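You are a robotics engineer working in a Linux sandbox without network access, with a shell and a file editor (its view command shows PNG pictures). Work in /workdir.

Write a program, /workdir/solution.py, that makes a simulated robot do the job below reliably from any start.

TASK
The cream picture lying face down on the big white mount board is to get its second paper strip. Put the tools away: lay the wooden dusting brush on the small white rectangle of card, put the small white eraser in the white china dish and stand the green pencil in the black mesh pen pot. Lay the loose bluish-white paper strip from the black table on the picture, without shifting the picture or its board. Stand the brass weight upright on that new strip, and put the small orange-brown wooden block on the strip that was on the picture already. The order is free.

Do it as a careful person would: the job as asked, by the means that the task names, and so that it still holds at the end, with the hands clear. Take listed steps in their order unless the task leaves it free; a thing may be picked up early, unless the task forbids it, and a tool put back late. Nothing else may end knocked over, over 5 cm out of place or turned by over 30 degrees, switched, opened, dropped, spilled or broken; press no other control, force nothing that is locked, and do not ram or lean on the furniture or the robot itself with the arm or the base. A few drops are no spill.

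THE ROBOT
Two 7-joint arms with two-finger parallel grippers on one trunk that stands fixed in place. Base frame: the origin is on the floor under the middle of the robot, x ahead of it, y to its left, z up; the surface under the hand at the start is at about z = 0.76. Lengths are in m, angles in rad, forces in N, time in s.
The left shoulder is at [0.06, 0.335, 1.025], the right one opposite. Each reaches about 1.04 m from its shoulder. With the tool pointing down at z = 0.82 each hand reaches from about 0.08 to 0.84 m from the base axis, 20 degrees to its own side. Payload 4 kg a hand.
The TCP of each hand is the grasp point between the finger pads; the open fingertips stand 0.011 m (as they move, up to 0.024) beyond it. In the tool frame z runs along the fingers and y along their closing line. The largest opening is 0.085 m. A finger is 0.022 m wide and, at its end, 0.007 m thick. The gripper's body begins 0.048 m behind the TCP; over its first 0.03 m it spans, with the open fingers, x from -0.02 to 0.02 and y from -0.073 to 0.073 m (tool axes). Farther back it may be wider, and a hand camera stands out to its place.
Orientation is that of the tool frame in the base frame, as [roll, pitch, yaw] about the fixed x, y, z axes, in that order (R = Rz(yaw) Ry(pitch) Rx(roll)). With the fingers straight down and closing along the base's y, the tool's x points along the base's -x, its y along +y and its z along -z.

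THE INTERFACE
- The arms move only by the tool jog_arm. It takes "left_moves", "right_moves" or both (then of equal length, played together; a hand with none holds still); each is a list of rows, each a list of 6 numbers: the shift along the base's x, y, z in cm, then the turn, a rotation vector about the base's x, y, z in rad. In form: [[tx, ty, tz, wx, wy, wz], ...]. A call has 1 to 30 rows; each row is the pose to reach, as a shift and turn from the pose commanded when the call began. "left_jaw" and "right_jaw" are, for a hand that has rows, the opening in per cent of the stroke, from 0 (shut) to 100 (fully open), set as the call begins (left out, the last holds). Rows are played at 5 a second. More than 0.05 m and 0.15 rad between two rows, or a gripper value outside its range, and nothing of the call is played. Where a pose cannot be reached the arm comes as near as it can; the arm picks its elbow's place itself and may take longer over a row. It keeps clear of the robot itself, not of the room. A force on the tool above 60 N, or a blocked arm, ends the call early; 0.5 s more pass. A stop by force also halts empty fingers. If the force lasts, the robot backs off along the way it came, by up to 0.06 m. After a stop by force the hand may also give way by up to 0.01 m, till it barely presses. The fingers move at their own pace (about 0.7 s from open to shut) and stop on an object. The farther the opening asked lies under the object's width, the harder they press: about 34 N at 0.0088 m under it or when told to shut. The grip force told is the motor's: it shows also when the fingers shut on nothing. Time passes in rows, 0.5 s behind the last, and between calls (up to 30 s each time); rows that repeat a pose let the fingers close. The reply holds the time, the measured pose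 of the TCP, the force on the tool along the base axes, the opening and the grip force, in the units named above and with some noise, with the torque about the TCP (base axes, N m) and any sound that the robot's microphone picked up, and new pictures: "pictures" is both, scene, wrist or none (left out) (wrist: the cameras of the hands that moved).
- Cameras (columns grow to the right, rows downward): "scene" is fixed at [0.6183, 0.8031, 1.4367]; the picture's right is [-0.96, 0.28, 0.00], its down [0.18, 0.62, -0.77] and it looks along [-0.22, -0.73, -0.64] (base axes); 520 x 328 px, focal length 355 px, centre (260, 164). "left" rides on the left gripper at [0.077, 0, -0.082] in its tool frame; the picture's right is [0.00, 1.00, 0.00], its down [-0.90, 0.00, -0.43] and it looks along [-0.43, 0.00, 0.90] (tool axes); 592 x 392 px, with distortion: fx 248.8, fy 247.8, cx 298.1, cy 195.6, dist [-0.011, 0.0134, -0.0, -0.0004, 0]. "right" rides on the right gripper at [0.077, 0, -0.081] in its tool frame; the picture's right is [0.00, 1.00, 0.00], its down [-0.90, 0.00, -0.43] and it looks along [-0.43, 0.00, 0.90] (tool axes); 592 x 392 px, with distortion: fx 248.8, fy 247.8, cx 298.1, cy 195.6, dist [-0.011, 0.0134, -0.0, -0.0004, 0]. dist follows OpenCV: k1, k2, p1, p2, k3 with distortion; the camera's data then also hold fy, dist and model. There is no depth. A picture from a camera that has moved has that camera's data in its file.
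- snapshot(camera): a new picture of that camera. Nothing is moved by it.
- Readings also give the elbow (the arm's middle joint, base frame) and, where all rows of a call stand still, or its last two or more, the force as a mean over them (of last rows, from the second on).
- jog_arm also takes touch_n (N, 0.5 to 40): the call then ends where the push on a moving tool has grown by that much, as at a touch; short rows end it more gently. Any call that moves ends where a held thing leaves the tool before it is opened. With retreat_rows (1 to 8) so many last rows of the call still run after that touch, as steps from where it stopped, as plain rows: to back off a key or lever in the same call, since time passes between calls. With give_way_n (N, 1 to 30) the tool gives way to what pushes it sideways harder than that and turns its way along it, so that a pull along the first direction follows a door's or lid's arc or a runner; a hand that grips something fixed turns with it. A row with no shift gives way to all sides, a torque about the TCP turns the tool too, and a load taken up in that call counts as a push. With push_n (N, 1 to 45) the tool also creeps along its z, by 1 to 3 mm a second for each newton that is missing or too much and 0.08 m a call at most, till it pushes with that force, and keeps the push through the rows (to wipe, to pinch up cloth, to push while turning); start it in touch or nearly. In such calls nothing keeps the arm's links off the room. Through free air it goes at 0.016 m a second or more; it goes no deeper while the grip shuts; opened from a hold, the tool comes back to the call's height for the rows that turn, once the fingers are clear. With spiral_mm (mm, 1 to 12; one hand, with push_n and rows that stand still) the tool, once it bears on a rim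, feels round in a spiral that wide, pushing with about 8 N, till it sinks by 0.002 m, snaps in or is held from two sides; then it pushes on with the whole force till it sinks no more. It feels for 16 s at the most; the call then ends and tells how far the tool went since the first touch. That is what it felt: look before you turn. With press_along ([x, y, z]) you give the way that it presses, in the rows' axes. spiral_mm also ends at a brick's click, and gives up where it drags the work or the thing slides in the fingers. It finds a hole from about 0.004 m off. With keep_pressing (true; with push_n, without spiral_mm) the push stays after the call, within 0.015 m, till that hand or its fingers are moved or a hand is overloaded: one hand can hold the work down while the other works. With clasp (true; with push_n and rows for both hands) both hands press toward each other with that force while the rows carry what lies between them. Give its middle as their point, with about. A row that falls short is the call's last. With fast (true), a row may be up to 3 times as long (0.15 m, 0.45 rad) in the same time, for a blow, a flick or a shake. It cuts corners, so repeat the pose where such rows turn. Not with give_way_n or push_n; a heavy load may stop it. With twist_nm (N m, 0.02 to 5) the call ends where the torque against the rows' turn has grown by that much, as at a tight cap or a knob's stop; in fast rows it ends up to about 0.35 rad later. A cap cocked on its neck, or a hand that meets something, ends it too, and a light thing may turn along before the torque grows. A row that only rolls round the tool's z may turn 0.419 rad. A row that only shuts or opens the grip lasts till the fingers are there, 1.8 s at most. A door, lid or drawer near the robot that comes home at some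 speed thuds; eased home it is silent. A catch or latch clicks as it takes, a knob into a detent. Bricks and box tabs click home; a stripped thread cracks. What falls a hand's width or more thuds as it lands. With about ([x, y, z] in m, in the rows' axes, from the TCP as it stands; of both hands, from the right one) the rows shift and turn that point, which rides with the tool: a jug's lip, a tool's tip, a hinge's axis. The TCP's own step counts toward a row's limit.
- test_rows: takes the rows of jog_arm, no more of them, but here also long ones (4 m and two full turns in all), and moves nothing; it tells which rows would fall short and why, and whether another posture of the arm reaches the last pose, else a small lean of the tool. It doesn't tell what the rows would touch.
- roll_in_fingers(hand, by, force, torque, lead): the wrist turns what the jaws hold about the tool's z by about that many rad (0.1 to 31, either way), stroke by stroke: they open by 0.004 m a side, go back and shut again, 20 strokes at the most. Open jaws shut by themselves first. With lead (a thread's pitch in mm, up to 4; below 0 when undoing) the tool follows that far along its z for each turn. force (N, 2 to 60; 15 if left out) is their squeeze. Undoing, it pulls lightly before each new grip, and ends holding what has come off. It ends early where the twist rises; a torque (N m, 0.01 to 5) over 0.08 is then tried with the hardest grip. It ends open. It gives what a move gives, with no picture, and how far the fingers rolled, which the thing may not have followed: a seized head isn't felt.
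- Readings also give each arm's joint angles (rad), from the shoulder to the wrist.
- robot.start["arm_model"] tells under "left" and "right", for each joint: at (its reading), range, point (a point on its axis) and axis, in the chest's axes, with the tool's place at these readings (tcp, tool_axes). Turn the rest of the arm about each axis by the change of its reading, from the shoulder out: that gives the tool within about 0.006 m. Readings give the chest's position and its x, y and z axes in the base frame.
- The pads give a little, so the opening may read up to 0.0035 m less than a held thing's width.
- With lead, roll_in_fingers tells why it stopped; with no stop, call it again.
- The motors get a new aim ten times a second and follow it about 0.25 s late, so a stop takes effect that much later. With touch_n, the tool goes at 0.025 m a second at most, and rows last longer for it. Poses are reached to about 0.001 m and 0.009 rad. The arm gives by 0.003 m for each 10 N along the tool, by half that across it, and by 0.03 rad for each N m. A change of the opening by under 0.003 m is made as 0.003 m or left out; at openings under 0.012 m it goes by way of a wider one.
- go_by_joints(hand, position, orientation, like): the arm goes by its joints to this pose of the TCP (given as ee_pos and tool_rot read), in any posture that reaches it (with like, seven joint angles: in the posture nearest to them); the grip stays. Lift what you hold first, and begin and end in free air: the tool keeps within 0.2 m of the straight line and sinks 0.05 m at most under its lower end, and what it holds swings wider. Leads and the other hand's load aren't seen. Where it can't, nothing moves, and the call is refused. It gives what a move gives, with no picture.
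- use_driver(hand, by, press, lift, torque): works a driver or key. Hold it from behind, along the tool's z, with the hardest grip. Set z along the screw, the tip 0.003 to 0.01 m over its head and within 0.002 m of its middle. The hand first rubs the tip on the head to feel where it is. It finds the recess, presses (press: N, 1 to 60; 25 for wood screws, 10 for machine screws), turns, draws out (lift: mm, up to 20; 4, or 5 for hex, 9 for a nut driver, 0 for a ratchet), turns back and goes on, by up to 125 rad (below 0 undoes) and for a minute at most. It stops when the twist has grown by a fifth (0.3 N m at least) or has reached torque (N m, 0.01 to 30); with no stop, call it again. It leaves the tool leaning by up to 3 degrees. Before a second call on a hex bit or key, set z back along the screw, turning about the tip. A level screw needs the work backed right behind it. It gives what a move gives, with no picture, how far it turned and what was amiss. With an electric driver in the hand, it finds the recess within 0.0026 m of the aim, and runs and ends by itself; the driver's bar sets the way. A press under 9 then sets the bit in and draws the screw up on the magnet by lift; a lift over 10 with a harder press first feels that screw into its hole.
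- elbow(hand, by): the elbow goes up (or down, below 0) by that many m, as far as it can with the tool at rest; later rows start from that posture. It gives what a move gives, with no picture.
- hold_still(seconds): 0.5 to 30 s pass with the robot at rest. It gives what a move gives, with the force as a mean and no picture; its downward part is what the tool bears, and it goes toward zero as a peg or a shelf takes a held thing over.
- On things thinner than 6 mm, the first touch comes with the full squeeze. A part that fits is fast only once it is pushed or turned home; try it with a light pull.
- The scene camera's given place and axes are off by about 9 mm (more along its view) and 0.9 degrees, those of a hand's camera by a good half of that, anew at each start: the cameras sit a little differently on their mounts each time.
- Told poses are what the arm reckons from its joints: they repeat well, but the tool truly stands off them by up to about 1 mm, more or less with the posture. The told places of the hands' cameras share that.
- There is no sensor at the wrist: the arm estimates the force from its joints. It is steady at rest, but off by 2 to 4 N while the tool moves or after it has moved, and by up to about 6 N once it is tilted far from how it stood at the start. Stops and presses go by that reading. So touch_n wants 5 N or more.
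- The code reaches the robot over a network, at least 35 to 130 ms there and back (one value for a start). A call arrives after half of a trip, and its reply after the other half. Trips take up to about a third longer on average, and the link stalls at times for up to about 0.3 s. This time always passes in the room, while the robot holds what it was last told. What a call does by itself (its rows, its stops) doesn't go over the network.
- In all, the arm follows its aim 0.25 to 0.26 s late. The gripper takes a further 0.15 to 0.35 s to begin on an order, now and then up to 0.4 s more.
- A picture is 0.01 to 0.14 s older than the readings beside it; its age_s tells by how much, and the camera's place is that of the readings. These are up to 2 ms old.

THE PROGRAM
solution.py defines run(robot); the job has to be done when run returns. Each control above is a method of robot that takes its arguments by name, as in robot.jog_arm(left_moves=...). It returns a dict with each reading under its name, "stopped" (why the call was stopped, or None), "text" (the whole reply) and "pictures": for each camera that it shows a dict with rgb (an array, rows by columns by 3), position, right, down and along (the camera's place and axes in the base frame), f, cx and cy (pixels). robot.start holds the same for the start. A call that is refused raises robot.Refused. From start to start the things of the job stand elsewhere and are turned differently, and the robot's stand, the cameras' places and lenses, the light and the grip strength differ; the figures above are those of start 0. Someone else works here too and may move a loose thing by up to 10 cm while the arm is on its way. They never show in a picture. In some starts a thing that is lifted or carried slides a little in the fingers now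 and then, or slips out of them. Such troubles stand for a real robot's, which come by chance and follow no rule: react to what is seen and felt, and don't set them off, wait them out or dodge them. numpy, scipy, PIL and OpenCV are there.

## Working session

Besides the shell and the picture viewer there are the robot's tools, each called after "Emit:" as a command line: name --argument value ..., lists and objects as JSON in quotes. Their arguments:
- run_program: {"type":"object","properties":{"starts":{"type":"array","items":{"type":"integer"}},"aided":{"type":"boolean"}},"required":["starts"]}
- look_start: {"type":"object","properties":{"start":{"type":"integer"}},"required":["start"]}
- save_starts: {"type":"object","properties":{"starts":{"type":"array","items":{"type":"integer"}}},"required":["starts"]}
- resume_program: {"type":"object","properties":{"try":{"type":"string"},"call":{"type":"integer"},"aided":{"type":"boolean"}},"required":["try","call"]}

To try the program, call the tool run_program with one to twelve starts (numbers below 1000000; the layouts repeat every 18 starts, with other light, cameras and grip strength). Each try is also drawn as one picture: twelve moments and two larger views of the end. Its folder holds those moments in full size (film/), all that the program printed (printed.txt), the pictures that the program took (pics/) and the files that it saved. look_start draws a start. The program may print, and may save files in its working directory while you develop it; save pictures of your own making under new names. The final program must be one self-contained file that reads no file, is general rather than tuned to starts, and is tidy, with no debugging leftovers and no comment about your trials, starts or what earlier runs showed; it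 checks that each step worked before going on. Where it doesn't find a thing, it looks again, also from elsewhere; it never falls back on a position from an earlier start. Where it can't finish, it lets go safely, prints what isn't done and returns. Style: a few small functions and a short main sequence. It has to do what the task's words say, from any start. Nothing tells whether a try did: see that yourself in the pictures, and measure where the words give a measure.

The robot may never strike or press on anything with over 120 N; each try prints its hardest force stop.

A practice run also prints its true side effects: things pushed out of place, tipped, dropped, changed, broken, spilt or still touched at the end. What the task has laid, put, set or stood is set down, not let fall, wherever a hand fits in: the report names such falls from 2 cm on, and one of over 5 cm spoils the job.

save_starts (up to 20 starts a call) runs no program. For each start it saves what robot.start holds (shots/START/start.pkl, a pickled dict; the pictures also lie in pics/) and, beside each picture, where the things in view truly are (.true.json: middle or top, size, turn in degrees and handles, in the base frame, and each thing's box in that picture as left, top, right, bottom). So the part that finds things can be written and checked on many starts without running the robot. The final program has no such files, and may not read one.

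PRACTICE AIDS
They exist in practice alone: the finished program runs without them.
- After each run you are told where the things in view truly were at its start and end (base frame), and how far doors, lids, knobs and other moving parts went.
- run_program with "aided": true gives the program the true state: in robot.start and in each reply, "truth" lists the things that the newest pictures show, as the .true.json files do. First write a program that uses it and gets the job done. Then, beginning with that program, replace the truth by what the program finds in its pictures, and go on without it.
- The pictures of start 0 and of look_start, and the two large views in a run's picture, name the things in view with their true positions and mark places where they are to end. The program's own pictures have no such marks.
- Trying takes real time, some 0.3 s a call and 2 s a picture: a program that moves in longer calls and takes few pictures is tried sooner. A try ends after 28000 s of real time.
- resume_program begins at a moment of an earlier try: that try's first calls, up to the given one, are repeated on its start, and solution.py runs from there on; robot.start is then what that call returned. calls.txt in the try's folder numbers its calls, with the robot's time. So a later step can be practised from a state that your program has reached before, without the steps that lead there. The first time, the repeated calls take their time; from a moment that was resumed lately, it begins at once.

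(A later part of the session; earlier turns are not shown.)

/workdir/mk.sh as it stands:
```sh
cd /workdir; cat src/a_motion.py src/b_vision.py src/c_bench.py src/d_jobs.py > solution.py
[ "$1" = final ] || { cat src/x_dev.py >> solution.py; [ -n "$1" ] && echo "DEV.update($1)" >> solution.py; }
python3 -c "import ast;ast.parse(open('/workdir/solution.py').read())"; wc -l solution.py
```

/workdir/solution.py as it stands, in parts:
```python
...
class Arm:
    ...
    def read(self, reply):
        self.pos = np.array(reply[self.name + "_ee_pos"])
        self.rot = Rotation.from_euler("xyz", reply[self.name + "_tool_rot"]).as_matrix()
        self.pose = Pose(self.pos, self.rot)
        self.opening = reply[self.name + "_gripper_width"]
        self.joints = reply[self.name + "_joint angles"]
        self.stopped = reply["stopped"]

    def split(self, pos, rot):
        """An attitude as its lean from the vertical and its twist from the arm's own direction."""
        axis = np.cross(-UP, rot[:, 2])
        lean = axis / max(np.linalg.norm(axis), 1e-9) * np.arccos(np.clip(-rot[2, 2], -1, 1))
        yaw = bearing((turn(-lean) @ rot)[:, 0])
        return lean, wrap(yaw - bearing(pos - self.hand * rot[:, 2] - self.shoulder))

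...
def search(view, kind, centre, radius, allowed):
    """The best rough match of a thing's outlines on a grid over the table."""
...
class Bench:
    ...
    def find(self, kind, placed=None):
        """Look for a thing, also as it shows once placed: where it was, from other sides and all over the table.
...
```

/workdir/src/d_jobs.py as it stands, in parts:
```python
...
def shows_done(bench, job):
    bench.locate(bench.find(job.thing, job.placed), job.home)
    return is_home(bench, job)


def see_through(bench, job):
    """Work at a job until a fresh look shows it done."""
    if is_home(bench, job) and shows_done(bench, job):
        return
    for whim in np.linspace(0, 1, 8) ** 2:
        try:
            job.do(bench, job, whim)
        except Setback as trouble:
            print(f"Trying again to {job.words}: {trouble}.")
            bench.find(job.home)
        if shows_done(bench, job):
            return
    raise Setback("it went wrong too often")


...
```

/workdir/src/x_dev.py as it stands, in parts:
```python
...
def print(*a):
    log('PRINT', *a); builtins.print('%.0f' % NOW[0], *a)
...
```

Emit:
run_program --starts '[60,61,62,63,64,65,66,67,68]'

```text
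start 60: the program ran to its end; ended at 324 s after 163 calls; force stops 0; side effects: none; picture: runs/037_start60/film.png
truly, at the start (base frame, m): flat dusting brush middle [0.308, 0.22, 0.765], turned 0.0 degrees; mount board offcut middle [0.754, 0.301, 0.761], turned -124.0 degrees; eraser middle [0.326, 0.086, 0.767], turned -142.0 degrees; white china dish middle [0.397, -0.459, 0.781], turned -175.0 degrees; green pencil middle [0.581, 0.281, 0.764], turned -79.0 degrees; pen pot middle [0.731, 0.031, 0.809], turned -120.0 degrees; paper strip middle [0.33, -0.23, 0.76], its own corners [[0.302, -0.082, 0.76], [0.312, -0.379, 0.76], [0.358, -0.378, 0.761], [0.348, -0.081, 0.761]], 100% lying open; watercolour picture middle [0.375, 0.17, 0.761], its own corners [[0.287, 0.309, 0.762], [0.298, 0.026, 0.762], [0.462, 0.032, 0.762], [0.451, 0.315, 0.762]], 100% lying open; brass paper weight middle [0.439, -0.179, 0.782], turned 59.0 degrees; pine offcut middle [0.568, 0.079, 0.767], turned 172.0 degrees; picture's paper strip middle [0.432, 0.18, 0.762], its own corners [[0.403, 0.328, 0.763], [0.415, 0.031, 0.763], [0.461, 0.033, 0.762], [0.449, 0.33, 0.762]], 100% lying open; near turn button middle [0.54, -0.333, 0.792], turned to 0.0 degrees (shut 0.0, open 90.0); left turn button middle [0.653, -0.131, 0.792], turned to 0.0 degrees (shut 0.0, open 90.0); white mount board middle [0.376, 0.168, 0.761], turned -88.0 degrees; filler sheet middle [0.665, -0.321, 0.785], its own corners [[0.57, -0.166, 0.785], [0.57, -0.476, 0.785], [0.76, -0.476, 0.785], [0.76, -0.166, 0.785]], 100% lying open; white window mat middle [0.665, -0.321, 0.784], turned -90.0 degrees
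truly, at the end (base frame, m): flat dusting brush middle [0.755, 0.3, 0.766], turned -35.0 degrees; mount board offcut middle [0.754, 0.301, 0.761], turned -124.0 degrees; eraser middle [0.396, -0.459, 0.771], turned 165.0 degrees; white china dish middle [0.397, -0.459, 0.781], turned -175.0 degrees; green pencil middle [0.737, 0.019, 0.833], turned 110.0 degrees; pen pot middle [0.731, 0.031, 0.809], turned -120.0 degrees; paper strip middle [0.362, 0.174, 0.761], its own corners [[0.332, 0.321, 0.763], [0.345, 0.024, 0.762], [0.392, 0.026, 0.763], [0.379, 0.323, 0.763]], 100% lying open; watercolour picture middle [0.375, 0.17, 0.761], its own corners [[0.287, 0.309, 0.762], [0.298, 0.026, 0.762], [0.462, 0.032, 0.762], [0.451, 0.315, 0.762]], 100% lying open; brass paper weight middle [0.362, 0.173, 0.783], turned 89.0 degrees; pine offcut middle [0.431, 0.178, 0.768], turned 92.0 degrees; picture's paper strip middle [0.432, 0.18, 0.762], its own corners [[0.403, 0.328, 0.763], [0.415, 0.031, 0.763], [0.461, 0.033, 0.762], [0.449, 0.33, 0.762]], 100% lying open; first length of tape middle [0.427, 0.533, 0.776], its own corners [[0.445, 0.523, 0.761], [0.406, 0.534, 0.764], [0.405, 0.534, 0.79], [0.445, 0.519, 0.79]], 18% lying open; opened tape roll middle [0.421, 0.514, 0.775], turned -90.0 degrees; second length of tape middle [0.442, 0.504, 0.775], its own corners [[0.431, 0.49, 0.761], [0.445, 0.523, 0.761], [0.446, 0.519, 0.79], [0.432, 0.491, 0.79]], 19% lying open; bone folder middle [0.325, -0.75, 0.763], turned 78.0 degrees; aluminium ruler middle [0.572, 0.433, 0.764], turned -88.0 degrees
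truly, parts that move: near turn button turns from 0 (shut) to 90 (open) degrees: 0 at the start, 0 to 0 on the way, 0 at the end; left turn button turns from 0 (shut) to 90 (open) degrees: 0 at the start, 0 to 0 on the way, 0 at the end; right turn button turns from 0 (shut) to 90 (open) degrees: 0 at the start, 0 to 0 on the way, 0 at the end; far turn button turns from 0 (shut) to 90 (open) degrees: 0 at the start, 0 to 0 on the way, 0 at the end
Trying again to stand the weight on the second strip: the weight is not where it was.
All done.

start 61: the program ran to its end; ended at 308 s after 157 calls; force stops 0; side effects: none; picture: runs/037_start61/film.png
truly, at the start (base frame, m): flat dusting brush middle [0.358, 0.37, 0.765], turned 0.0 degrees; mount board offcut middle [0.684, 0.457, 0.761], turned 120.0 degrees; eraser middle [0.415, 0.25, 0.767], turned 48.0 degrees; white china dish middle [0.496, -0.165, 0.781], turned 9.0 degrees; green pencil middle [0.704, 0.281, 0.764], turned -5.0 degrees; pen pot middle [0.82, 0.165, 0.809], turned 106.0 degrees; paper strip middle [0.38, -0.08, 0.76], its own corners [[0.352, 0.068, 0.76], [0.362, -0.229, 0.76], [0.408, -0.228, 0.761], [0.398, 0.069, 0.761]], 100% lying open; watercolour picture middle [0.425, 0.32, 0.761], its own corners [[0.337, 0.459, 0.762], [0.348, 0.176, 0.762], [0.512, 0.182, 0.762], [0.501, 0.465, 0.762]], 100% lying open; brass paper weight middle [0.489, 0.025, 0.782], turned -74.0 degrees; pine offcut middle [0.599, 0.095, 0.767], turned -53.0 degrees; picture's paper strip middle [0.482, 0.33, 0.762], its own corners [[0.453, 0.478, 0.763], [0.465, 0.181, 0.763], [0.512, 0.183, 0.762], [0.499, 0.48, 0.762]], 100% lying open; white mount board middle [0.426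, 0.318, 0.761], turned -88.0 degrees; third length of tape middle [0.464, 0.642, 0.775], its own corners [[0.45, 0.651, 0.761], [0.48, 0.64, 0.761], [0.481, 0.641, 0.79], [0.45, 0.65, 0.79]], 18% lying open; aluminium ruler middle [0.622, 0.583, 0.764], turned -88.0 degrees; second length of tape middle [0.492, 0.654, 0.775], its own corners [[0.481, 0.64, 0.761], [0.495, 0.673, 0.761], [0.496, 0.669, 0.79], [0.482, 0.641, 0.79]], 19% lying open; opened tape roll middle [0.471, 0.664, 0.775], turned -90.0 degrees
truly, at the end (base frame, m): flat dusting brush middle [0.684, 0.458, 0.766], turned 30.0 degrees; mount board offcut middle [0.684, 0.457, 0.761], turned 120.0 degrees; eraser middle [0.501, -0.166, 0.771], turned -30.0 degrees; white china dish middle [0.496, -0.165, 0.781], turned 9.0 degrees; green pencil middle [0.827, 0.154, 0.833], turned 110.0 degrees; pen pot middle [0.82, 0.165, 0.809], turned 106.0 degrees; paper strip middle [0.411, 0.322, 0.761], its own corners [[0.379, 0.469, 0.762], [0.396, 0.173, 0.763], [0.443, 0.175, 0.763], [0.426, 0.472, 0.763]], 100% lying open; watercolour picture middle [0.425, 0.32, 0.761], its own corners [[0.337, 0.459, 0.762], [0.348, 0.176, 0.762], [0.512, 0.182, 0.762], [0.501, 0.465, 0.762]], 100% lying open; brass paper weight middle [0.414, 0.324, 0.783], turned -30.0 degrees; pine offcut middle [0.482, 0.329, 0.768], turned -87.0 degrees; picture's paper strip middle [0.482, 0.33, 0.762], its own corners [[0.453, 0.478, 0.763], [0.465, 0.181, 0.763], [0.511, 0.183, 0.762], [0.499, 0.48, 0.762]], 100% lying open; third length of tape middle [0.464, 0.642, 0.775], its own corners [[0.45, 0.651, 0.761], [0.48, 0.64, 0.761], [0.481, 0.641, 0.79], [0.45, 0.65, 0.79]], 18% lying open; bone folder middle [0.375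, -0.6, 0.763], turned 78.0 degrees; opened tape roll middle [0.471, 0.664, 0.775], turned -90.0 degrees; second length of tape middle [0.492, 0.654, 0.775], its own corners [[0.481, 0.64, 0.761], [0.495, 0.673, 0.761], [0.496, 0.669, 0.79], [0.482, 0.641, 0.79]], 19% lying open; aluminium ruler middle [0.622, 0.583, 0.764], turned -88.0 degrees
truly, parts that move: near turn button turns from 0 (shut) to 90 (open) degrees: 0 at the start, 0 to 0 on the way, 0 at the end; left turn button turns from 0 (shut) to 90 (open) degrees: 0 at the start, 0 to 0 on the way, 0 at the end; far turn button turns from 0 (shut) to 90 (open) degrees: 0 at the start, 0 to 0 on the way, 0 at the end
Trying again to stand the weight on the second strip: the weight is not where it was.
All done.

start 62: the program ran to its end; ended at 290 s after 148 calls; force stops 0; side effects: none; picture: runs/037_start62/film.png
truly, at the start (base frame, m): flat dusting brush middle [0.408, 0.27, 0.765], turned 0.0 degrees; mount board offcut middle [0.873, 0.267, 0.761], turned -174.0 degrees; eraser middle [0.453, 0.168, 0.767], turned 5.0 degrees; white china dish middle [0.534, -0.204, 0.781], turned -85.0 degrees; green pencil middle [0.78, 0.384, 0.764], turned -176.0 degrees; pen pot middle [0.844, 0.068, 0.809], turned -56.0 degrees; paper strip middle [0.43, -0.18, 0.76], its own corners [[0.402, -0.032, 0.76], [0.412, -0.329, 0.76], [0.458, -0.328, 0.761], [0.448, -0.031, 0.761]], 100% lying open; watercolour picture middle [0.475, 0.22, 0.761], its own corners [[0.387, 0.359, 0.762], [0.398, 0.076, 0.762], [0.562, 0.082, 0.762], [0.551, 0.365, 0.762]], 100% lying open; brass paper weight middle [0.638, 0.085, 0.782], turned 79.0 degrees; pine offcut middle [0.637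, 0.199, 0.767], turned -37.0 degrees; picture's paper strip middle [0.532, 0.23, 0.762], its own corners [[0.503, 0.378, 0.763], [0.515, 0.081, 0.763], [0.562, 0.083, 0.762], [0.549, 0.38, 0.762]], 100% lying open; white mount board middle [0.476, 0.218, 0.761], turned -88.0 degrees; third length of tape middle [0.514, 0.542, 0.775], its own corners [[0.5, 0.551, 0.761], [0.53, 0.54, 0.761], [0.531, 0.541, 0.79], [0.5, 0.55, 0.79]], 18% lying open; second length of tape middle [0.542, 0.554, 0.775], its own corners [[0.531, 0.54, 0.761], [0.545, 0.573, 0.761], [0.546, 0.569, 0.79], [0.532, 0.541, 0.79]], 19% lying open; opened tape roll middle [0.521, 0.564, 0.775], turned -90.0 degrees; fourth length of tape middle [0.499, 0.568, 0.775], its own corners [[0.506, 0.584, 0.761], [0.499, 0.552, 0.761], [0.5, 0.551, 0.79], [0.507, 0.584, 0.79]], 19% lying open
truly, at the end (base frame, m): flat dusting brush middle [0.873, 0.268, 0.766], turned -84.0 degrees; mount board offcut middle [0.873, 0.267, 0.761], turned -174.0 degrees; eraser middle [0.539, -0.202, 0.771], turned 15.0 degrees; white china dish middle [0.534, -0.204, 0.781], turned -85.0 degrees; green pencil middle [0.846, 0.052, 0.836], turned -78.0 degrees; pen pot middle [0.844, 0.068, 0.809], turned -56.0 degrees; paper strip middle [0.46, 0.218, 0.761], its own corners [[0.43, 0.366, 0.762], [0.444, 0.069, 0.763], [0.491, 0.071, 0.763], [0.476, 0.368, 0.763]], 100% lying open; watercolour picture middle [0.475, 0.22, 0.761], its own corners [[0.387, 0.359, 0.762], [0.398, 0.076, 0.762], [0.562, 0.082, 0.762], [0.551, 0.365, 0.762]], 100% lying open; brass paper weight middle [0.462, 0.222, 0.783], turned 80.0 degrees; pine offcut middle [0.532, 0.229, 0.768], turned -88.0 degrees; picture's paper strip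 middle [0.532, 0.23, 0.762], its own corners [[0.502, 0.378, 0.763], [0.515, 0.081, 0.763], [0.561, 0.083, 0.762], [0.549, 0.38, 0.762]], 100% lying open; opened tape roll middle [0.521, 0.564, 0.775], turned -90.0 degrees; bone folder middle [0.425, -0.7, 0.763], turned 78.0 degrees; aluminium ruler middle [0.672, 0.483, 0.764], turned -88.0 degrees; brown backing board middle [0.7, -0.705, 0.761], turned 1.0 degrees; near turn button middle [0.64, -0.283, 0.792], turned to 0.0 degrees (shut 0.0, open 90.0)
truly, parts that move: near turn button turns from 0 (shut) to 90 (open) degrees: 0 at the start, 0 to 0 on the way, 0 at the end; left turn button turns from 0 (shut) to 90 (open) degrees: 0 at the start, 0 to 0 on the way, 0 at the end; far turn button turns from 0 (shut) to 90 (open) degrees: 0 at the start, 0 to 0 on the way, 0 at the end
All done.

start 63: the program ran to its end; ended at 327 s after 175 calls; force stops 0; side effects: none; picture: runs/037_start63/film.png
truly, at the start (base frame, m): flat dusting brush middle [0.308, 0.27, 0.765], turned 0.0 degrees; mount board offcut middle [0.764, 0.229, 0.761], turned 61.0 degrees; eraser middle [0.348, 0.174, 0.767], turned 56.0 degrees; white china dish middle [0.363, -0.47, 0.781], turned 96.0 degrees; green pencil middle [0.634, 0.39, 0.764], turned -5.0 degrees; pen pot middle [0.723, 0.018, 0.809], turned 134.0 degrees; paper strip middle [0.33, -0.18, 0.76], its own corners [[0.302, -0.032, 0.76], [0.312, -0.329, 0.76], [0.358, -0.328, 0.761], [0.348, -0.031, 0.761]], 100% lying open; watercolour picture middle [0.375, 0.221, 0.761], its own corners [[0.287, 0.359, 0.762], [0.298, 0.076, 0.762], [0.462, 0.082, 0.762], [0.451, 0.365, 0.762]], 100% lying open; brass paper weight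 middle [0.609, 0.096, 0.782], turned 39.0 degrees; pine offcut middle [0.4, -0.02, 0.767], turned -94.0 degrees; picture's paper strip middle [0.432, 0.231, 0.762], its own corners [[0.403, 0.378, 0.763], [0.415, 0.081, 0.763], [0.461, 0.083, 0.762], [0.449, 0.38, 0.762]], 100% lying open; near turn button middle [0.541, -0.283, 0.792], turned to 0.0 degrees (shut 0.0, open 90.0); white mount board middle [0.376, 0.218, 0.761], turned -88.0 degrees; left turn button middle [0.653, -0.081, 0.792], turned to 0.0 degrees (shut 0.0, open 90.0); filler sheet middle [0.665, -0.271, 0.785], its own corners [[0.57, -0.116, 0.785], [0.57, -0.426, 0.785], [0.76, -0.426, 0.785], [0.76, -0.116, 0.785]], 100% lying open; white window mat middle [0.665, -0.271, 0.784], turned -90.0 degrees
truly, at the end (base frame, m): flat dusting brush middle [0.764, 0.229, 0.766], turned -28.0 degrees; mount board offcut middle [0.764, 0.229, 0.761], turned 61.0 degrees; eraser middle [0.369, -0.474, 0.771], turned -30.0 degrees; white china dish middle [0.363, -0.47, 0.781], turned 96.0 degrees; green pencil middle [0.728, 0.003, 0.836], turned -76.0 degrees; pen pot middle [0.723, 0.018, 0.809], turned 134.0 degrees; paper strip middle [0.357, 0.211, 0.761], its own corners [[0.327, 0.359, 0.762], [0.341, 0.062, 0.763], [0.388, 0.064, 0.763], [0.374, 0.361, 0.762]], 100% lying open; watercolour picture middle [0.375, 0.221, 0.761], its own corners [[0.287, 0.359, 0.762], [0.298, 0.076, 0.762], [0.462, 0.082, 0.762], [0.451, 0.365, 0.762]], 100% lying open; brass paper weight middle [0.359, 0.211, 0.783], turned 48.0 degrees; pine offcut middle [0.431, 0.229, 0.768], turned -87.0 degrees; picture's paper strip middle [0.432, 0.231, 0.762], its own corners [[0.402, 0.378, 0.763], [0.415, 0.081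, 0.763], [0.461, 0.083, 0.762], [0.449, 0.38, 0.762]], 100% lying open; opened tape roll middle [0.421, 0.564, 0.775], turned -90.0 degrees; second length of tape middle [0.442, 0.554, 0.775], its own corners [[0.431, 0.54, 0.761], [0.445, 0.573, 0.761], [0.445, 0.569, 0.79], [0.432, 0.541, 0.79]], 19% lying open; bone folder middle [0.325, -0.7, 0.763], turned 78.0 degrees; aluminium ruler middle [0.572, 0.483, 0.764], turned -88.0 degrees; brown backing board middle [0.6, -0.705, 0.761], turned 1.0 degrees
truly, parts that move: near turn button turns from 0 (shut) to 90 (open) degrees: 0 at the start, 0 to 0 on the way, 0 at the end; left turn button turns from 0 (shut) to 90 (open) degrees: 0 at the start, 0 to 0 on the way, 0 at the end; right turn button turns from 0 (shut) to 90 (open) degrees: 0 at the start, 0 to 0 on the way, 0 at the end; far turn button turns from 0 (shut) to 90 (open) degrees: 0 at the start, 0 to 0 on the way, 0 at the end
Trying again to stand the weight on the second strip: the weight is not where it was.
Trying again to stand the weight on the second strip: the weight did not get to the second strip.
All done.

start 64: the program ran to its end; ended at 308 s after 149 calls; force stops 0; side effects: none; picture: runs/037_start64/film.png
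truly, at the start (base frame, m): flat dusting brush middle [0.308, 0.42, 0.765], turned 0.0 degrees; mount board offcut middle [0.784, 0.44, 0.761], turned -21.0 degrees; eraser middle [0.358, 0.32, 0.767], turned -100.0 degrees; white china dish middle [0.445, -0.148, 0.781], turned 74.0 degrees; green pencil middle [0.601, 0.539, 0.764], turned 173.0 degrees; pen pot middle [0.73, 0.243, 0.809], turned 100.0 degrees; paper strip middle [0.33, -0.03, 0.76], its own corners [[0.302, 0.118, 0.76], [0.312, -0.179, 0.76], [0.358, -0.178, 0.761], [0.348, 0.119, 0.761]], 100% lying open; watercolour picture middle [0.375, 0.37, 0.761], its own corners [[0.287, 0.509, 0.762], [0.298, 0.226, 0.762], [0.462, 0.232, 0.762], [0.451, 0.515, 0.762]], 100% lying open; brass paper weight middle [0.416, 0.041, 0.782], turned -161.0 degrees; pine offcut middle [0.565, 0.315, 0.767], turned 80.0 degrees; picture's paper strip middle [0.432, 0.38, 0.762], its own corners [[0.403, 0.528, 0.763], [0.415, 0.231, 0.763], [0.462, 0.233, 0.762], [0.449, 0.53, 0.762]], 100% lying open; near turn button middle [0.541, -0.133, 0.792], turned to 0.0 degrees (shut 0.0, open 90.0); white mount board middle [0.376, 0.368, 0.761], turned -88.0 degrees; left turn button middle [0.653, 0.069, 0.792], turned to 0.0 degrees (shut 0.0, open 90.0); third length of tape middle [0.414, 0.692, 0.775], its own corners [[0.4, 0.701, 0.761], [0.431, 0.69, 0.761], [0.431, 0.691, 0.79], [0.4, 0.7, 0.79]], 18% lying open; aluminium ruler middle [0.572, 0.633, 0.764], turned -88.0 degrees
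truly, at the end (base frame, m): flat dusting brush middle [0.784, 0.441, 0.766], turned -111.0 degrees; mount board offcut middle [0.784, 0.44, 0.761], turned -21.0 degrees; eraser middle [0.446, -0.149, 0.771], turned 135.0 degrees; white china dish middle [0.445, -0.148, 0.781], turned 74.0 degrees; green pencil middle [0.742, 0.236, 0.833], turned 161.0 degrees; pen pot middle [0.73, 0.243, 0.809], turned 100.0 degrees; paper strip middle [0.358, 0.368, 0.761], its own corners [[0.329, 0.516, 0.762], [0.342, 0.219, 0.763], [0.388, 0.221, 0.763], [0.375, 0.518, 0.763]], 100% lying open; watercolour picture middle [0.375, 0.371, 0.761], its own corners [[0.287, 0.509, 0.762], [0.298, 0.226, 0.762], [0.462, 0.232, 0.762], [0.451, 0.515, 0.762]], 100% lying open; brass paper weight middle [0.361, 0.369, 0.783], turned -112.0 degrees; pine offcut middle [0.432, 0.38, 0.768], turned -87.0 degrees; picture's paper strip middle [0.432, 0.38, 0.762], its own corners [[0.403, 0.528, 0.763], [0.415, 0.231, 0.763], [0.461, 0.233, 0.762], [0.449, 0.53, 0.762]], 100% lying open; bone folder middle [0.325, -0.55, 0.763], turned 78.0 degrees; second length of tape middle [0.442, 0.704, 0.775], its own corners [[0.431, 0.69, 0.761], [0.445, 0.723, 0.761], [0.446, 0.719, 0.79], [0.432, 0.691, 0.79]], 19% lying open; opened tape roll middle [0.421, 0.714, 0.775], turned -90.0 degrees; aluminium ruler middle [0.572, 0.633, 0.764], turned -88.0 degrees; brown backing board middle [0.6, -0.555, 0.761], turned 1.0 degrees
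truly, parts that move: near turn button turns from 0 (shut) to 90 (open) degrees: 0 at the start, 0 to 0 on the way, 0 at the end; left turn button turns from 0 (shut) to 90 (open) degrees: 0 at the start, 0 to 0 on the way, 0 at the end; right turn button turns from 0 (shut) to 90 (open) degrees: 0 at the start, 0 to 0 on the way, 0 at the end; far turn button turns from 0 (shut) to 90 (open) degrees: 0 at the start, 0 to 0 on the way, 0 at the end
All done.

start 65: the program ran to its end; ended at 321 s after 154 calls; force stops 0; side effects: none; picture: runs/037_start65/film.png
truly, at the start (base frame, m): flat dusting brush middle [0.408, 0.22, 0.765], turned 0.0 degrees; mount board offcut middle [0.874, 0.273, 0.761], turned -30.0 degrees; eraser middle [0.462, 0.141, 0.767], turned -106.0 degrees; white china dish middle [0.54, -0.24, 0.781], turned 104.0 degrees; green pencil middle [0.688, 0.231, 0.764], turned 1.0 degrees; pen pot middle [0.813, 0.035, 0.809], turned 114.0 degrees; paper strip middle [0.43, -0.23, 0.76], its own corners [[0.402, -0.082, 0.76], [0.412, -0.379, 0.76], [0.458, -0.378, 0.761], [0.448, -0.081, 0.761]], 100% lying open; watercolour picture middle [0.475, 0.171, 0.761], its own corners [[0.387, 0.309, 0.762], [0.398, 0.026, 0.762], [0.562, 0.032, 0.762], [0.551, 0.315, 0.762]], 100% lying open; brass paper weight middle [0.684, 0.127, 0.782], turned 33.0 degrees; pine offcut middle [0.665, -0.003, 0.767], turned -140.0 degrees; picture's paper strip middle [0.532, 0.181, 0.762], its own corners [[0.503, 0.328, 0.763], [0.515, 0.031, 0.763], [0.561, 0.033, 0.762], [0.549, 0.33, 0.762]], 100% lying open; white mount board middle [0.476, 0.168, 0.761], turned -88.0 degrees; near turn button middle [0.641, -0.333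, 0.792], turned to 0.0 degrees (shut 0.0, open 90.0)
truly, at the end (base frame, m): flat dusting brush middle [0.874, 0.273, 0.766], turned 60.0 degrees; mount board offcut middle [0.874, 0.273, 0.761], turned -30.0 degrees; eraser middle [0.541, -0.241, 0.771], turned 180.0 degrees; white china dish middle [0.54, -0.24, 0.781], turned 104.0 degrees; green pencil middle [0.823, 0.024, 0.834], turned 112.0 degrees; pen pot middle [0.813, 0.035, 0.809], turned 114.0 degrees; paper strip middle [0.461, 0.173, 0.761], its own corners [[0.429, 0.32, 0.762], [0.446, 0.023, 0.763], [0.492, 0.026, 0.763], [0.475, 0.322, 0.762]], 100% lying open; watercolour picture middle [0.475, 0.171, 0.761], its own corners [[0.387, 0.309, 0.762], [0.398, 0.026, 0.762], [0.562, 0.032, 0.762], [0.551, 0.315, 0.762]], 100% lying open; brass paper weight middle [0.461, 0.173, 0.783], turned -10.0 degrees; pine offcut middle [0.533, 0.181, 0.768], turned -87.0 degrees; picture's paper strip middle [0.532, 0.181, 0.762], its own corners [[0.503, 0.328, 0.763], [0.515, 0.031, 0.763], [0.561, 0.033, 0.762], [0.549, 0.33, 0.762]], 100% lying open; opened tape roll middle [0.521, 0.514, 0.775], turned -90.0 degrees; second length of tape middle [0.542, 0.504, 0.775], its own corners [[0.531, 0.49, 0.761], [0.545, 0.523, 0.761], [0.545, 0.519, 0.79], [0.532, 0.491, 0.79]], 19% lying open; bone folder middle [0.425, -0.75, 0.763], turned 78.0 degrees; aluminium ruler middle [0.672, 0.433, 0.764], turned -88.0 degrees; near turn button middle [0.641, -0.333, 0.792], turned to 0.0 degrees (shut 0.0, open 90.0)
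truly, parts that move: near turn button turns from 0 (shut) to 90 (open) degrees: 0 at the start, 0 to 0 on the way, 0 at the end; left turn button turns from 0 (shut) to 90 (open) degrees: 0 at the start, 0 to 0 on the way, 0 at the end; far turn button turns from 0 (shut) to 90 (open) degrees: 0 at the start, 0 to 0 on the way, 0 at the end
All done.

start 66: the program ran to its end; ended at 295 s after 146 calls; force stops 0; side effects: none; picture: runs/037_start66/film.png
truly, at the start (base frame, m): flat dusting brush middle [0.308, 0.32, 0.765], turned 0.0 degrees; mount board offcut middle [0.655, 0.326, 0.761], turned 99.0 degrees; eraser middle [0.345, 0.238, 0.767], turned -109.0 degrees; white china dish middle [0.443, -0.252, 0.781], turned 3.0 degrees; green pencil middle [0.688, 0.452, 0.764], turned -159.0 degrees; pen pot middle [0.78, 0.081, 0.809], turned 88.0 degrees; paper strip middle [0.33, -0.13, 0.76], its own corners [[0.302, 0.018, 0.76], [0.312, -0.279, 0.76], [0.358, -0.278, 0.761], [0.348, 0.019, 0.761]], 100% lying open; watercolour picture middle [0.375, 0.27, 0.761], its own corners [[0.287, 0.409, 0.762], [0.298, 0.126, 0.762], [0.462, 0.132, 0.762], [0.451, 0.415, 0.762]], 100% lying open; brass paper weight middle [0.412, 0.046, 0.782], turned -167.0 degrees; pine offcut middle [0.616, 0.186, 0.767], turned 87.0 degrees; picture's paper strip middle [0.432, 0.28, 0.762], its own corners [[0.403, 0.428, 0.763], [0.415, 0.131, 0.763], [0.462, 0.133, 0.762], [0.449, 0.43, 0.762]], 100% lying open; white mount board middle [0.376, 0.268, 0.761], turned -88.0 degrees; aluminium ruler middle [0.572, 0.533, 0.764], turned -88.0 degrees; third length of tape middle [0.414, 0.592, 0.775], its own corners [[0.4, 0.601, 0.761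], [0.43, 0.59, 0.761], [0.431, 0.591, 0.79], [0.4, 0.6, 0.79]], 18% lying open; second length of tape middle [0.442, 0.604, 0.775], its own corners [[0.431, 0.59, 0.761], [0.445, 0.623, 0.761], [0.446, 0.619, 0.79], [0.432, 0.591, 0.79]], 19% lying open; opened tape roll middle [0.421, 0.614, 0.775], turned -90.0 degrees
truly, at the end (base frame, m): flat dusting brush middle [0.655, 0.327, 0.766], turned 9.0 degrees; mount board offcut middle [0.655, 0.326, 0.761], turned 99.0 degrees; eraser middle [0.441, -0.25, 0.771], turned -180.0 degrees; white china dish middle [0.443, -0.252, 0.781], turned 3.0 degrees; green pencil middle [0.777, 0.065, 0.836], turned -93.0 degrees; pen pot middle [0.78, 0.081, 0.809], turned 88.0 degrees; paper strip middle [0.362, 0.272, 0.761], its own corners [[0.33, 0.419, 0.762], [0.346, 0.123, 0.763], [0.393, 0.125, 0.763], [0.377, 0.422, 0.763]], 100% lying open; watercolour picture middle [0.375, 0.27, 0.761], its own corners [[0.287, 0.409, 0.762], [0.298, 0.126, 0.762], [0.462, 0.132, 0.762], [0.451, 0.415, 0.762]], 100% lying open; brass paper weight middle [0.362, 0.273, 0.783], turned -118.0 degrees; pine offcut middle [0.432, 0.281, 0.768], turned 93.0 degrees; picture's paper strip middle [0.432, 0.28, 0.762], its own corners [[0.403, 0.428, 0.763], [0.415, 0.131, 0.763], [0.461, 0.133, 0.762], [0.449, 0.43, 0.762]], 100% lying open; opened tape roll middle [0.421, 0.614, 0.775], turned -90.0 degrees; bone folder middle [0.325, -0.65, 0.763], turned 78.0 degrees; aluminium ruler middle [0.572, 0.533, 0.764], turned -88.0 degrees; brown backing board middle [0.6, -0.655, 0.761], turned 1.0 degrees; right turn button middle [0.677, -0.411, 0.792], turned to 0.0 degrees (shut 0.0, open 90.0)
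truly, parts that move: near turn button turns from 0 (shut) to 90 (open) degrees: 0 at the start, 0 to 0 on the way, 0 at the end; right turn button turns from 0 (shut) to 90 (open) degrees: 0 at the start, 0 to 0 on the way, 0 at the end; left turn button turns from 0 (shut) to 90 (open) degrees: 0 at the start, 0 to 0 on the way, 0 at the end; far turn button turns from 0 (shut) to 90 (open) degrees: 0 at the start, 0 to 0 on the way, 0 at the end
All done.

start 67: the program ran to its end; ended at 341 s after 179 calls; force stops 0; side effects: none; picture: runs/037_start67/film.png
truly, at the start (base frame, m): flat dusting brush middle [0.308, 0.32, 0.765], turned 0.0 degrees; mount board offcut middle [0.642, 0.267, 0.761], turned 100.0 degrees; eraser middle [0.37, 0.195, 0.767], turned 98.0 degrees; white china dish middle [0.278, -0.365, 0.781], turned 5.0 degrees; green pencil middle [0.768, 0.415, 0.764], turned -147.0 degrees; pen pot middle [0.768, 0.121, 0.809], turned -60.0 degrees; paper strip middle [0.33, -0.13, 0.76], its own corners [[0.302, 0.018, 0.76], [0.312, -0.279, 0.76], [0.358, -0.278, 0.761], [0.348, 0.019, 0.761]], 100% lying open; watercolour picture middle [0.375, 0.27, 0.761], its own corners [[0.287, 0.409, 0.762], [0.298, 0.126, 0.762], [0.462, 0.132, 0.762], [0.451, 0.415, 0.762]], 100% lying open; brass paper weight middle [0.476, -0.042, 0.782], turned 104.0 degrees; pine offcut middle [0.501, 0.028, 0.767], turned 1.0 degrees; picture's paper strip middle [0.432, 0.28, 0.762], its own corners [[0.403, 0.428, 0.763], [0.415, 0.131, 0.763], [0.462, 0.133, 0.762], [0.449, 0.43, 0.762]], 100% lying open; near turn button middle [0.541, -0.233, 0.792], turned to 0.0 degrees (shut 0.0, open 90.0); left turn button middle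 [0.653, -0.031, 0.792], turned to 0.0 degrees (shut 0.0, open 90.0); filler sheet middle [0.665, -0.221, 0.785], its own corners [[0.57, -0.066, 0.785], [0.57, -0.376, 0.785], [0.76, -0.376, 0.785], [0.76, -0.066, 0.785]], 100% lying open; white window mat middle [0.665, -0.221, 0.784], turned -90.0 degrees; pine picture frame middle [0.665, -0.221, 0.775], turned -90.0 degrees
truly, at the end (base frame, m): flat dusting brush middle [0.642, 0.269, 0.766], turned 10.0 degrees; mount board offcut middle [0.642, 0.267, 0.761], turned 100.0 degrees; eraser middle [0.281, -0.364, 0.771], turned 0.0 degrees; white china dish middle [0.278, -0.365, 0.781], turned 5.0 degrees; green pencil middle [0.768, 0.105, 0.835], turned -88.0 degrees; pen pot middle [0.768, 0.121, 0.809], turned -60.0 degrees; paper strip middle [0.361, 0.274, 0.761], its own corners [[0.329, 0.421, 0.762], [0.346, 0.125, 0.762], [0.392, 0.127, 0.763], [0.376, 0.424, 0.763]], 100% lying open; watercolour picture middle [0.375, 0.27, 0.761], its own corners [[0.287, 0.409, 0.762], [0.298, 0.126, 0.762], [0.462, 0.132, 0.762], [0.451, 0.415, 0.762]], 100% lying open; brass paper weight middle [0.361, 0.277, 0.783], turned 106.0 degrees; pine offcut middle [0.432, 0.283, 0.768], turned 92.0 degrees; picture's paper strip middle [0.432, 0.28, 0.762], its own corners [[0.403, 0.428, 0.763], [0.415, 0.131, 0.763], [0.461, 0.133, 0.762], [0.449, 0.43, 0.762]], 100% lying open; opened tape roll middle [0.421, 0.614, 0.775], turned -90.0 degrees; second length of tape middle [0.442, 0.604, 0.775], its own corners [[0.431, 0.59, 0.761], [0.445, 0.623, 0.761], [0.446, 0.619, 0.79], [0.432, 0.591, 0.79]], 19% lying open; bone folder middle [0.325, -0.65, 0.763], turned 78.0 degrees; aluminium ruler middle [0.572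, 0.533, 0.764], turned -88.0 degrees; brown backing board middle [0.6, -0.655, 0.761], turned 1.0 degrees
truly, parts that move: near turn button turns from 0 (shut) to 90 (open) degrees: 0 at the start, 0 to 0 on the way, 0 at the end; left turn button turns from 0 (shut) to 90 (open) degrees: 0 at the start, 0 to 0 on the way, 0 at the end; right turn button turns from 0 (shut) to 90 (open) degrees: 0 at the start, 0 to 0 on the way, 0 at the end; far turn button turns from 0 (shut) to 90 (open) degrees: 0 at the start, 0 to 0 on the way, 0 at the end
All done.

start 68: the program ran to its end; ended at 298 s after 148 calls; force stops 0; side effects: none; picture: runs/037_start68/film.png
truly, at the start (base frame, m): flat dusting brush middle [0.358, 0.42, 0.765], turned 0.0 degrees; mount board offcut middle [0.828, 0.417, 0.761], turned -155.0 degrees; eraser middle [0.387, 0.277, 0.767], turned -68.0 degrees; white china dish middle [0.481, -0.173, 0.781], turned -91.0 degrees; green pencil middle [0.598, 0.495, 0.764], turned -112.0 degrees; pen pot middle [0.827, 0.241, 0.809], turned -170.0 degrees; paper strip middle [0.38, -0.03, 0.76], its own corners [[0.352, 0.118, 0.76], [0.362, -0.179, 0.76], [0.408, -0.178, 0.761], [0.398, 0.119, 0.761]], 100% lying open; watercolour picture middle [0.425, 0.37, 0.761], its own corners [[0.337, 0.509, 0.762], [0.348, 0.226, 0.762], [0.512, 0.232, 0.762], [0.501, 0.515, 0.762]], 100% lying open; brass paper weight middle [0.521, 0.111, 0.782], turned 84.0 degrees; pine offcut middle [0.667, 0.333, 0.767], turned 103.0 degrees; picture's paper strip middle [0.482, 0.38, 0.762], its own corners [[0.453, 0.528, 0.763], [0.465, 0.231, 0.763], [0.512, 0.233, 0.762], [0.499, 0.53, 0.762]], 100% lying open; near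 turn button middle [0.591, -0.133, 0.792], turned to 0.0 degrees (shut 0.0, open 90.0); white mount board middle [0.426, 0.368, 0.761], turned -88.0 degrees
truly, at the end (base frame, m): flat dusting brush middle [0.828, 0.417, 0.766], turned -64.0 degrees; mount board offcut middle [0.828, 0.417, 0.761], turned -155.0 degrees; eraser middle [0.483, -0.175, 0.771], turned -45.0 degrees; white china dish middle [0.481, -0.173, 0.781], turned -91.0 degrees; green pencil middle [0.842, 0.234, 0.836], turned -14.0 degrees; pen pot middle [0.827, 0.241, 0.809], turned -170.0 degrees; paper strip middle [0.41, 0.372, 0.761], its own corners [[0.38, 0.519, 0.762], [0.394, 0.222, 0.763], [0.44, 0.224, 0.763], [0.426, 0.521, 0.763]], 100% lying open; watercolour picture middle [0.425, 0.37, 0.761], its own corners [[0.337, 0.509, 0.762], [0.348, 0.226, 0.762], [0.512, 0.232, 0.762], [0.501, 0.515, 0.762]], 100% lying open; brass paper weight middle [0.412, 0.373, 0.783], turned 117.0 degrees; pine offcut middle [0.481, 0.38, 0.768], turned -88.0 degrees; picture's paper strip middle [0.482, 0.38, 0.762], its own corners [[0.453, 0.528, 0.763], [0.465, 0.231, 0.763], [0.512, 0.233, 0.762], [0.499, 0.53, 0.762]], 100% lying open; bone folder middle [0.375, -0.55, 0.763], turned 78.0 degrees; opened tape roll middle [0.471, 0.714, 0.775], turned -90.0 degrees; second length of tape middle [0.492, 0.704, 0.775], its own corners [[0.481, 0.69, 0.761], [0.495, 0.723, 0.761], [0.496, 0.719, 0.79], [0.482, 0.691, 0.79]], 19% lying open; white mount board middle [0.426, 0.368, 0.761], turned -88.0 degrees; aluminium ruler middle [0.622, 0.633, 0.764], turned -88.0 degrees
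truly, parts that move: near turn button turns from 0 (shut) to 90 (open) degrees: 0 at the start, 0 to 0 on the way, 0 at the end; right turn button turns from 0 (shut) to 90 (open) degrees: 0 at the start, 0 to 0 on the way, 0 at the end; left turn button turns from 0 (shut) to 90 (open) degrees: 0 at the start, 0 to 0 on the way, 0 at the end; far turn button turns from 0 (shut) to 90 (open) degrees: 0 at the start, 0 to 0 on the way, 0 at the end
All done.
```

View /workdir/runs/037_start63/film.png

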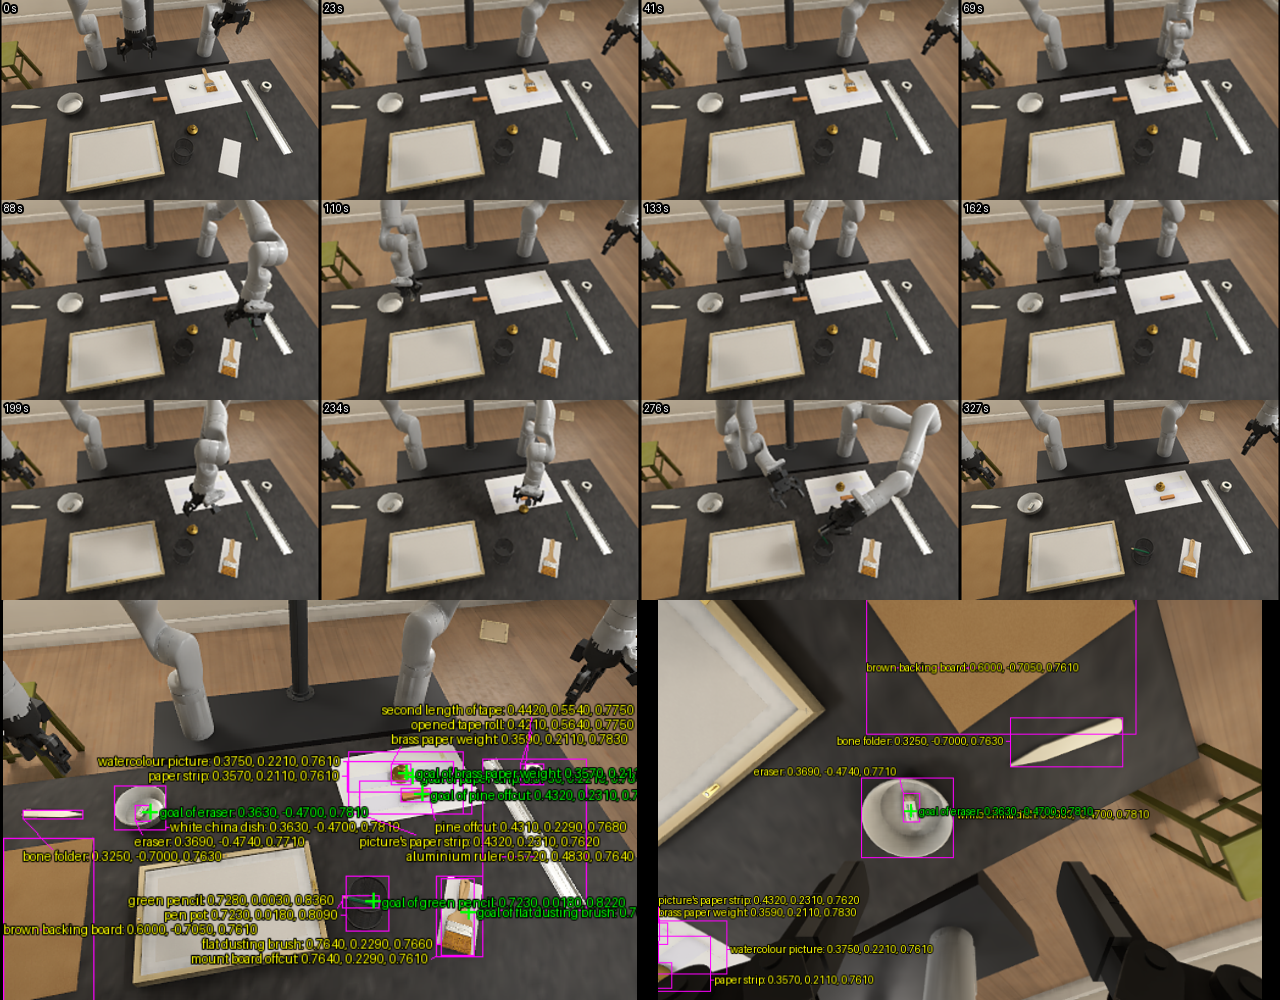

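```bash
cd /workdir; ls runs/037_start63 runs/037_start63/film; head -c 700 runs/037_start63/calls.txt; echo; for d in runs/037_*; do echo $d $(grep -c "left the tool" $d/calls.txt) $(grep -ci "thud" $d/calls.txt) $(grep -c push_n $d/calls.txt); done
```

```text
runs/037_start63:
calls.txt
film
film.png
pics
printed.txt
solution.py

runs/037_start63/film:
00_0s.png
01_23s.png
02_41s.png
03_69s.png
04_88s.png
05_110s.png
06_133s.png
07_162s.png
08_199s.png
09_234s.png
10_276s.png
11_327s.png
1 9.2 s go_by_joints
2 18.1 s go_by_joints
3 18.2 s snapshot
4 20.2 s go_by_joints
5 20.3 s snapshot
6 23.3 s go_by_joints
7 25.9 s go_by_joints
8 25.9 s snapshot
9 27.8 s go_by_joints
10 27.9 s snapshot
11 30.8 s go_by_joints
12 35.8 s go_by_joints
13 35.9 s snapshot
14 41.0 s go_by_joints
15 46.7 s go_by_joints
16 46.8 s snapshot
17 63.1 s go_by_joints
18 63.2 s snapshot
19 65.1 s jog_arm
20 65.2 s snapshot
21 66.6 s jog_arm
22 69.4 s jog_arm
23 70.6 s jog_arm
24 76.5 s jog_arm
25 76.6 s snapshot
26 77.8 s jog_arm
27 80.2 s jog_arm
28 81.3 s jog_arm
29 82.5 s jog_arm
30 83.9 s jog_arm
31 86.5 s go_by_joints
32 87.8 s jog_arm
33 87.9 s snapshot
34 90.9 s go_by_joints
35 96.0 s go_by_joints

runs/037_start60 0 0 0
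runs/037_start61 0 0 0
runs/037_start62 0 0 0
runs/037_start63 0 0 0
runs/037_start64 0 0 0
runs/037_start65 0 0 0
runs/037_start66 0 0 0
runs/037_start67 0 0 0
runs/037_start68 0 0 0
```

```bash
cd /workdir; for s in 67 66; do awk '{printf "%s", substr($4,1,1)}' runs/037_start$s/calls.txt; echo; done; ls runs/037_start67/pics | grep png | tr '\n' ' '; cat vv.py; grep -n "spot\|find\|locate" runs/034_start49/log.txt | head -40 | cut -c1-130
```

```text
ggsgsggsgsggsggsggsgsggsgsgsgsgsgsgsgsggsgsgsgsggsjsjjjjsjjjjjgjsggsjsjjjjjsjjjjjjgjsggsjsjjjjsjjjjjgjsgsjsjjjjjjjjjjjjjjjjgsgsjsjjjjsjjjjjgjsgsjsjjjjgsjjgsjjjgjgjsgsggsggsgsgsgsg
ggsgsggsgsggsggsgsjsjjjjsjjjjjgjsggsjsjjjjjsjjjjjgjsggsjsjjjjsjjjjjgjsgsjsjjjjjjjjjjjjjjjjgsgsjsjjjjsjjjjjgjsgsjsjjjjgsjjgsjjjgjgjsgsggsggsgsgsgsg
000_left.png 000_right.png 000_scene.png 005_right.png 007_right.png 011_left.png 013_left.png 018_right.png 023_left.png 027_right.png 030_right.png 034_left.png 036_left.png 038_left.png 041_left.png 043_left.png 046_left.png 048_left.png 050_left.png 054_right.png 057_right.png 059_right.png 062_right.png 066_left.png 068_left.png 074_left.png 084_left.png 088_right.png 090_right.png 097_right.png 107_right.png 111_left.png 113_left.png 119_left.png 128_left.png 130_left.png 132_left.png 153_left.png 155_left.png 157_left.png 163_left.png 172_left.png 174_left.png 176_left.png 183_right.png 188_right.png 197_left.png 199_left.png 202_right.png 205_left.png 207_left.png 210_left.png 212_left.png # vv.py folder cols scale call... [map names]: montage of saved views
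import sys,pickle,types,numpy as np,cv2
from lib_dev import save
from tp import M
from M import *
class A: pass
def view_of(v):
    a=A(); a.pos,a.rot,a.opening,a.load,a.mount=v['pos'],v['rot'],v['opening'],v['load'],v['mount']; a.pose=Pose(a.pos,a.rot); a.name=v['hand']
    w=View(v['pic'],a); w.call=v['call']; w.truth=v['truth']; w.at=v['at']; return w
def views(f): return {v['call']:v for v in pickle.load(open(f'/workdir/runs/{f}/views.pkl','rb'))}
if __name__=='__main__':
    cols,sc=int(sys.argv[1]),float(sys.argv[2]); ims=[]
    for a in sys.argv[3:]:
        if '_' in a: V=views(a); continue
        c,*maps=a.split(':'); w=view_of(V[int(c)])
        im=w.picture['rgb'].copy(); im[(w.clear>0)^(cv2.erode(w.clear,np.ones((3,3)))>0)]=(255,0,0)
        for im in [im]+[(np.dstack([w.map(m) for m in (n.split('+')*3)[:3]])*255).astype('u1') for n in maps]:
            im=cv2.resize(im,None,fx=sc,fy=sc,interpolation=cv2.INTER_AREA if sc<1 else cv2.INTER_CUBIC); cv2.putText(im,a,(4,14),0,0.5,(255,255,0),1); ims.append(im)
    while len(ims)%cols: ims.append(ims[0]*0)
    save('m.png',np.vstack([np.hstack(ims[i:i+cols]) for i in range(0,len(ims),cols)]))
7:  26.6 #10   spot board True score 0.87 [0.3761, 0.2668] err 0.1 -1.2
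12:  47.0 #16   spot card True score 0.87 [0.6419, 0.267] err -0.1 0.0
13:  47.0 #16   spot loose strip True score 0.90 [0.3279, -0.1333] err -2.1 -3.3
14:  47.0 #16   spot first strip True score 0.74 [0.4313, 0.2803] err -0.7 0.3
15:  47.0 #16   spot dish False
18:  58.8 #19   spot dish False
20:  60.9 #21   spot dish False
23:  66.6 #24   spot dish False
25:  68.5 #26   spot dish False
27:  70.9 #28   spot dish False
29:  72.5 #30   spot dish False
31:  75.7 #32   spot dish False
33:  79.2 #34   spot dish False
35:  80.9 #36   spot dish False
37:  84.2 #38   spot dish False
40:  91.4 #41   spot dish False
42:  93.0 #43   spot dish False
44:  96.5 #45   spot dish False
46: 101.1 #47   spot dish True score 0.76 [0.2754, -0.3641] err -2.6 0.9
47: 101.1 #47   spot pen pot True score 0.37 [0.768, 0.1216] err 0.0 0.6
48: 101.1 #47   spot weight True score 0.69 [0.4758, -0.0409] err -0.2 1.1
49: 101.1 #47   spot block True score 0.76 [0.5013, 0.0286] err 0.3 0.6
50: 101.1 #47   spot pencil True score 0.52 [0.7665, 0.4136] err -1.5 -1.4
51: 101.1 #47   spot brush True score 0.84 [0.3058, 0.3188] err -2.2 -1.2
52: 101.1 #47   spot eraser True score 0.54 [0.369, 0.1945] err -1.0 -0.5
56: 112.9 #50   locate board moved 0.0008 score 0.68 [0.3755, 0.2686] yaw 92 err -0.5 0.6
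59: 119.8 #53   locate second strip None [0.3279, -0.1333] yaw 92 err -2.1 -3.3
60: 119.8 #53   locate loose strip moved 0.0032 score 0.82 [0.3276, -0.1302] yaw 92 err -2.4 -0.2
61: 119.8 #53   locate board None [0.3755, 0.2686] yaw 92 err -0.5 0.6
65: 126.9 #56   locate board moved 0.0017 score 0.68 [0.3746, 0.2685] yaw 92 err -1.4 0.5
68: 133.8 #59   locate second strip None [0.3276, -0.1302] yaw 92 err -2.4 -0.2
69: 133.8 #59   locate loose strip moved 0.0003 score 0.82 [0.3278, -0.1304] yaw 92 err -2.2 -0.4
70: 133.8 #59   locate board None [0.3746, 0.2685] yaw 92 err -1.4 0.5
74: 140.9 #62   locate board moved 0.0019 score 0.67 [0.3756, 0.2684] yaw 92 err -0.4 0.4
77: 147.9 #65   locate second strip None [0.3278, -0.1304] yaw 92 err -2.2 -0.4
78: 147.9 #65   locate loose strip moved 0.0003 score 0.83 [0.3277, -0.1305] yaw 92 err -2.3 -0.5
79: 147.9 #65   locate board None [0.3756, 0.2684] yaw 92 err -0.4 0.4
83: 154.9 #68   locate board moved 0.0020 score 0.68 [0.3758, 0.2685] yaw 92 err -0.2 0.5
86: 161.9 #71   locate second strip None [0.3277, -0.1305] yaw 92 err -2.3 -0.5
87: 161.9 #71   locate loose strip moved 0.0006 score 0.81 [0.3277, -0.1298] yaw 92 err -2.3 0.2
```

```bash
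cd /workdir; python3 - <<'E'
s=open('src/d_jobs.py').read()
def rep(a,b):
    global s
    assert s.count(a)==1,a
    s=s.replace(a,b)
rep('''            print(f"Trying again to {job.words}: {trouble}.")
            bench.find(job.home)
        if shows_done(bench, job):
            return
''','''            print(f"Setback: {trouble}.")
            bench.find(job.home)
        if shows_done(bench, job):
            return
        print(f"Still to do: {job.words}.")
''')
open('src/d_jobs.py','w').write(s)
E
bash mk.sh final; rm -rf old/src_v7; cp -r src old/src_v7; cp solution.py old/solution_v7.py; md5sum solution.py
python3 - <<'E'
import ast,re,collections
src=open('/workdir/solution.py').read(); t=ast.parse(src)
names=set()
for n in ast.walk(t):
    if isinstance(n,(ast.FunctionDef,ast.ClassDef)): names.add(n.name)
    if isinstance(n,ast.alias): names.add(n.asname or n.name)
    if isinstance(n,ast.Name) and isinstance(n.ctx,ast.Store): names.add(n.id)
    if isinstance(n,ast.Attribute) and isinstance(n.ctx,ast.Store): names.add(n.attr)
c=collections.Counter(re.findall(r'\w+',src))
print('used once:',[n for n in names if c[n]<2])
print('longest:',sorted(((n.end_lineno-n.lineno+1,n.name) for n in ast.walk(t) if isinstance(n,ast.FunctionDef)),reverse=True)[:6])
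print([l for l in src.split('\n') if re.search(r'\b(trial|run \d|start \d|earlier run)',l)])
E
```

```text
1044 solution.py
ea154020454cf3f95fa8143122e846ce  solution.py
used once: ['__missing__', '__matmul__', 'run']
longest: [(27, 'search'), (25, 'calibrate'), (24, 'draw'), (22, 'refine'), (17, 'transfer'), (17, 'find')]
[]
```

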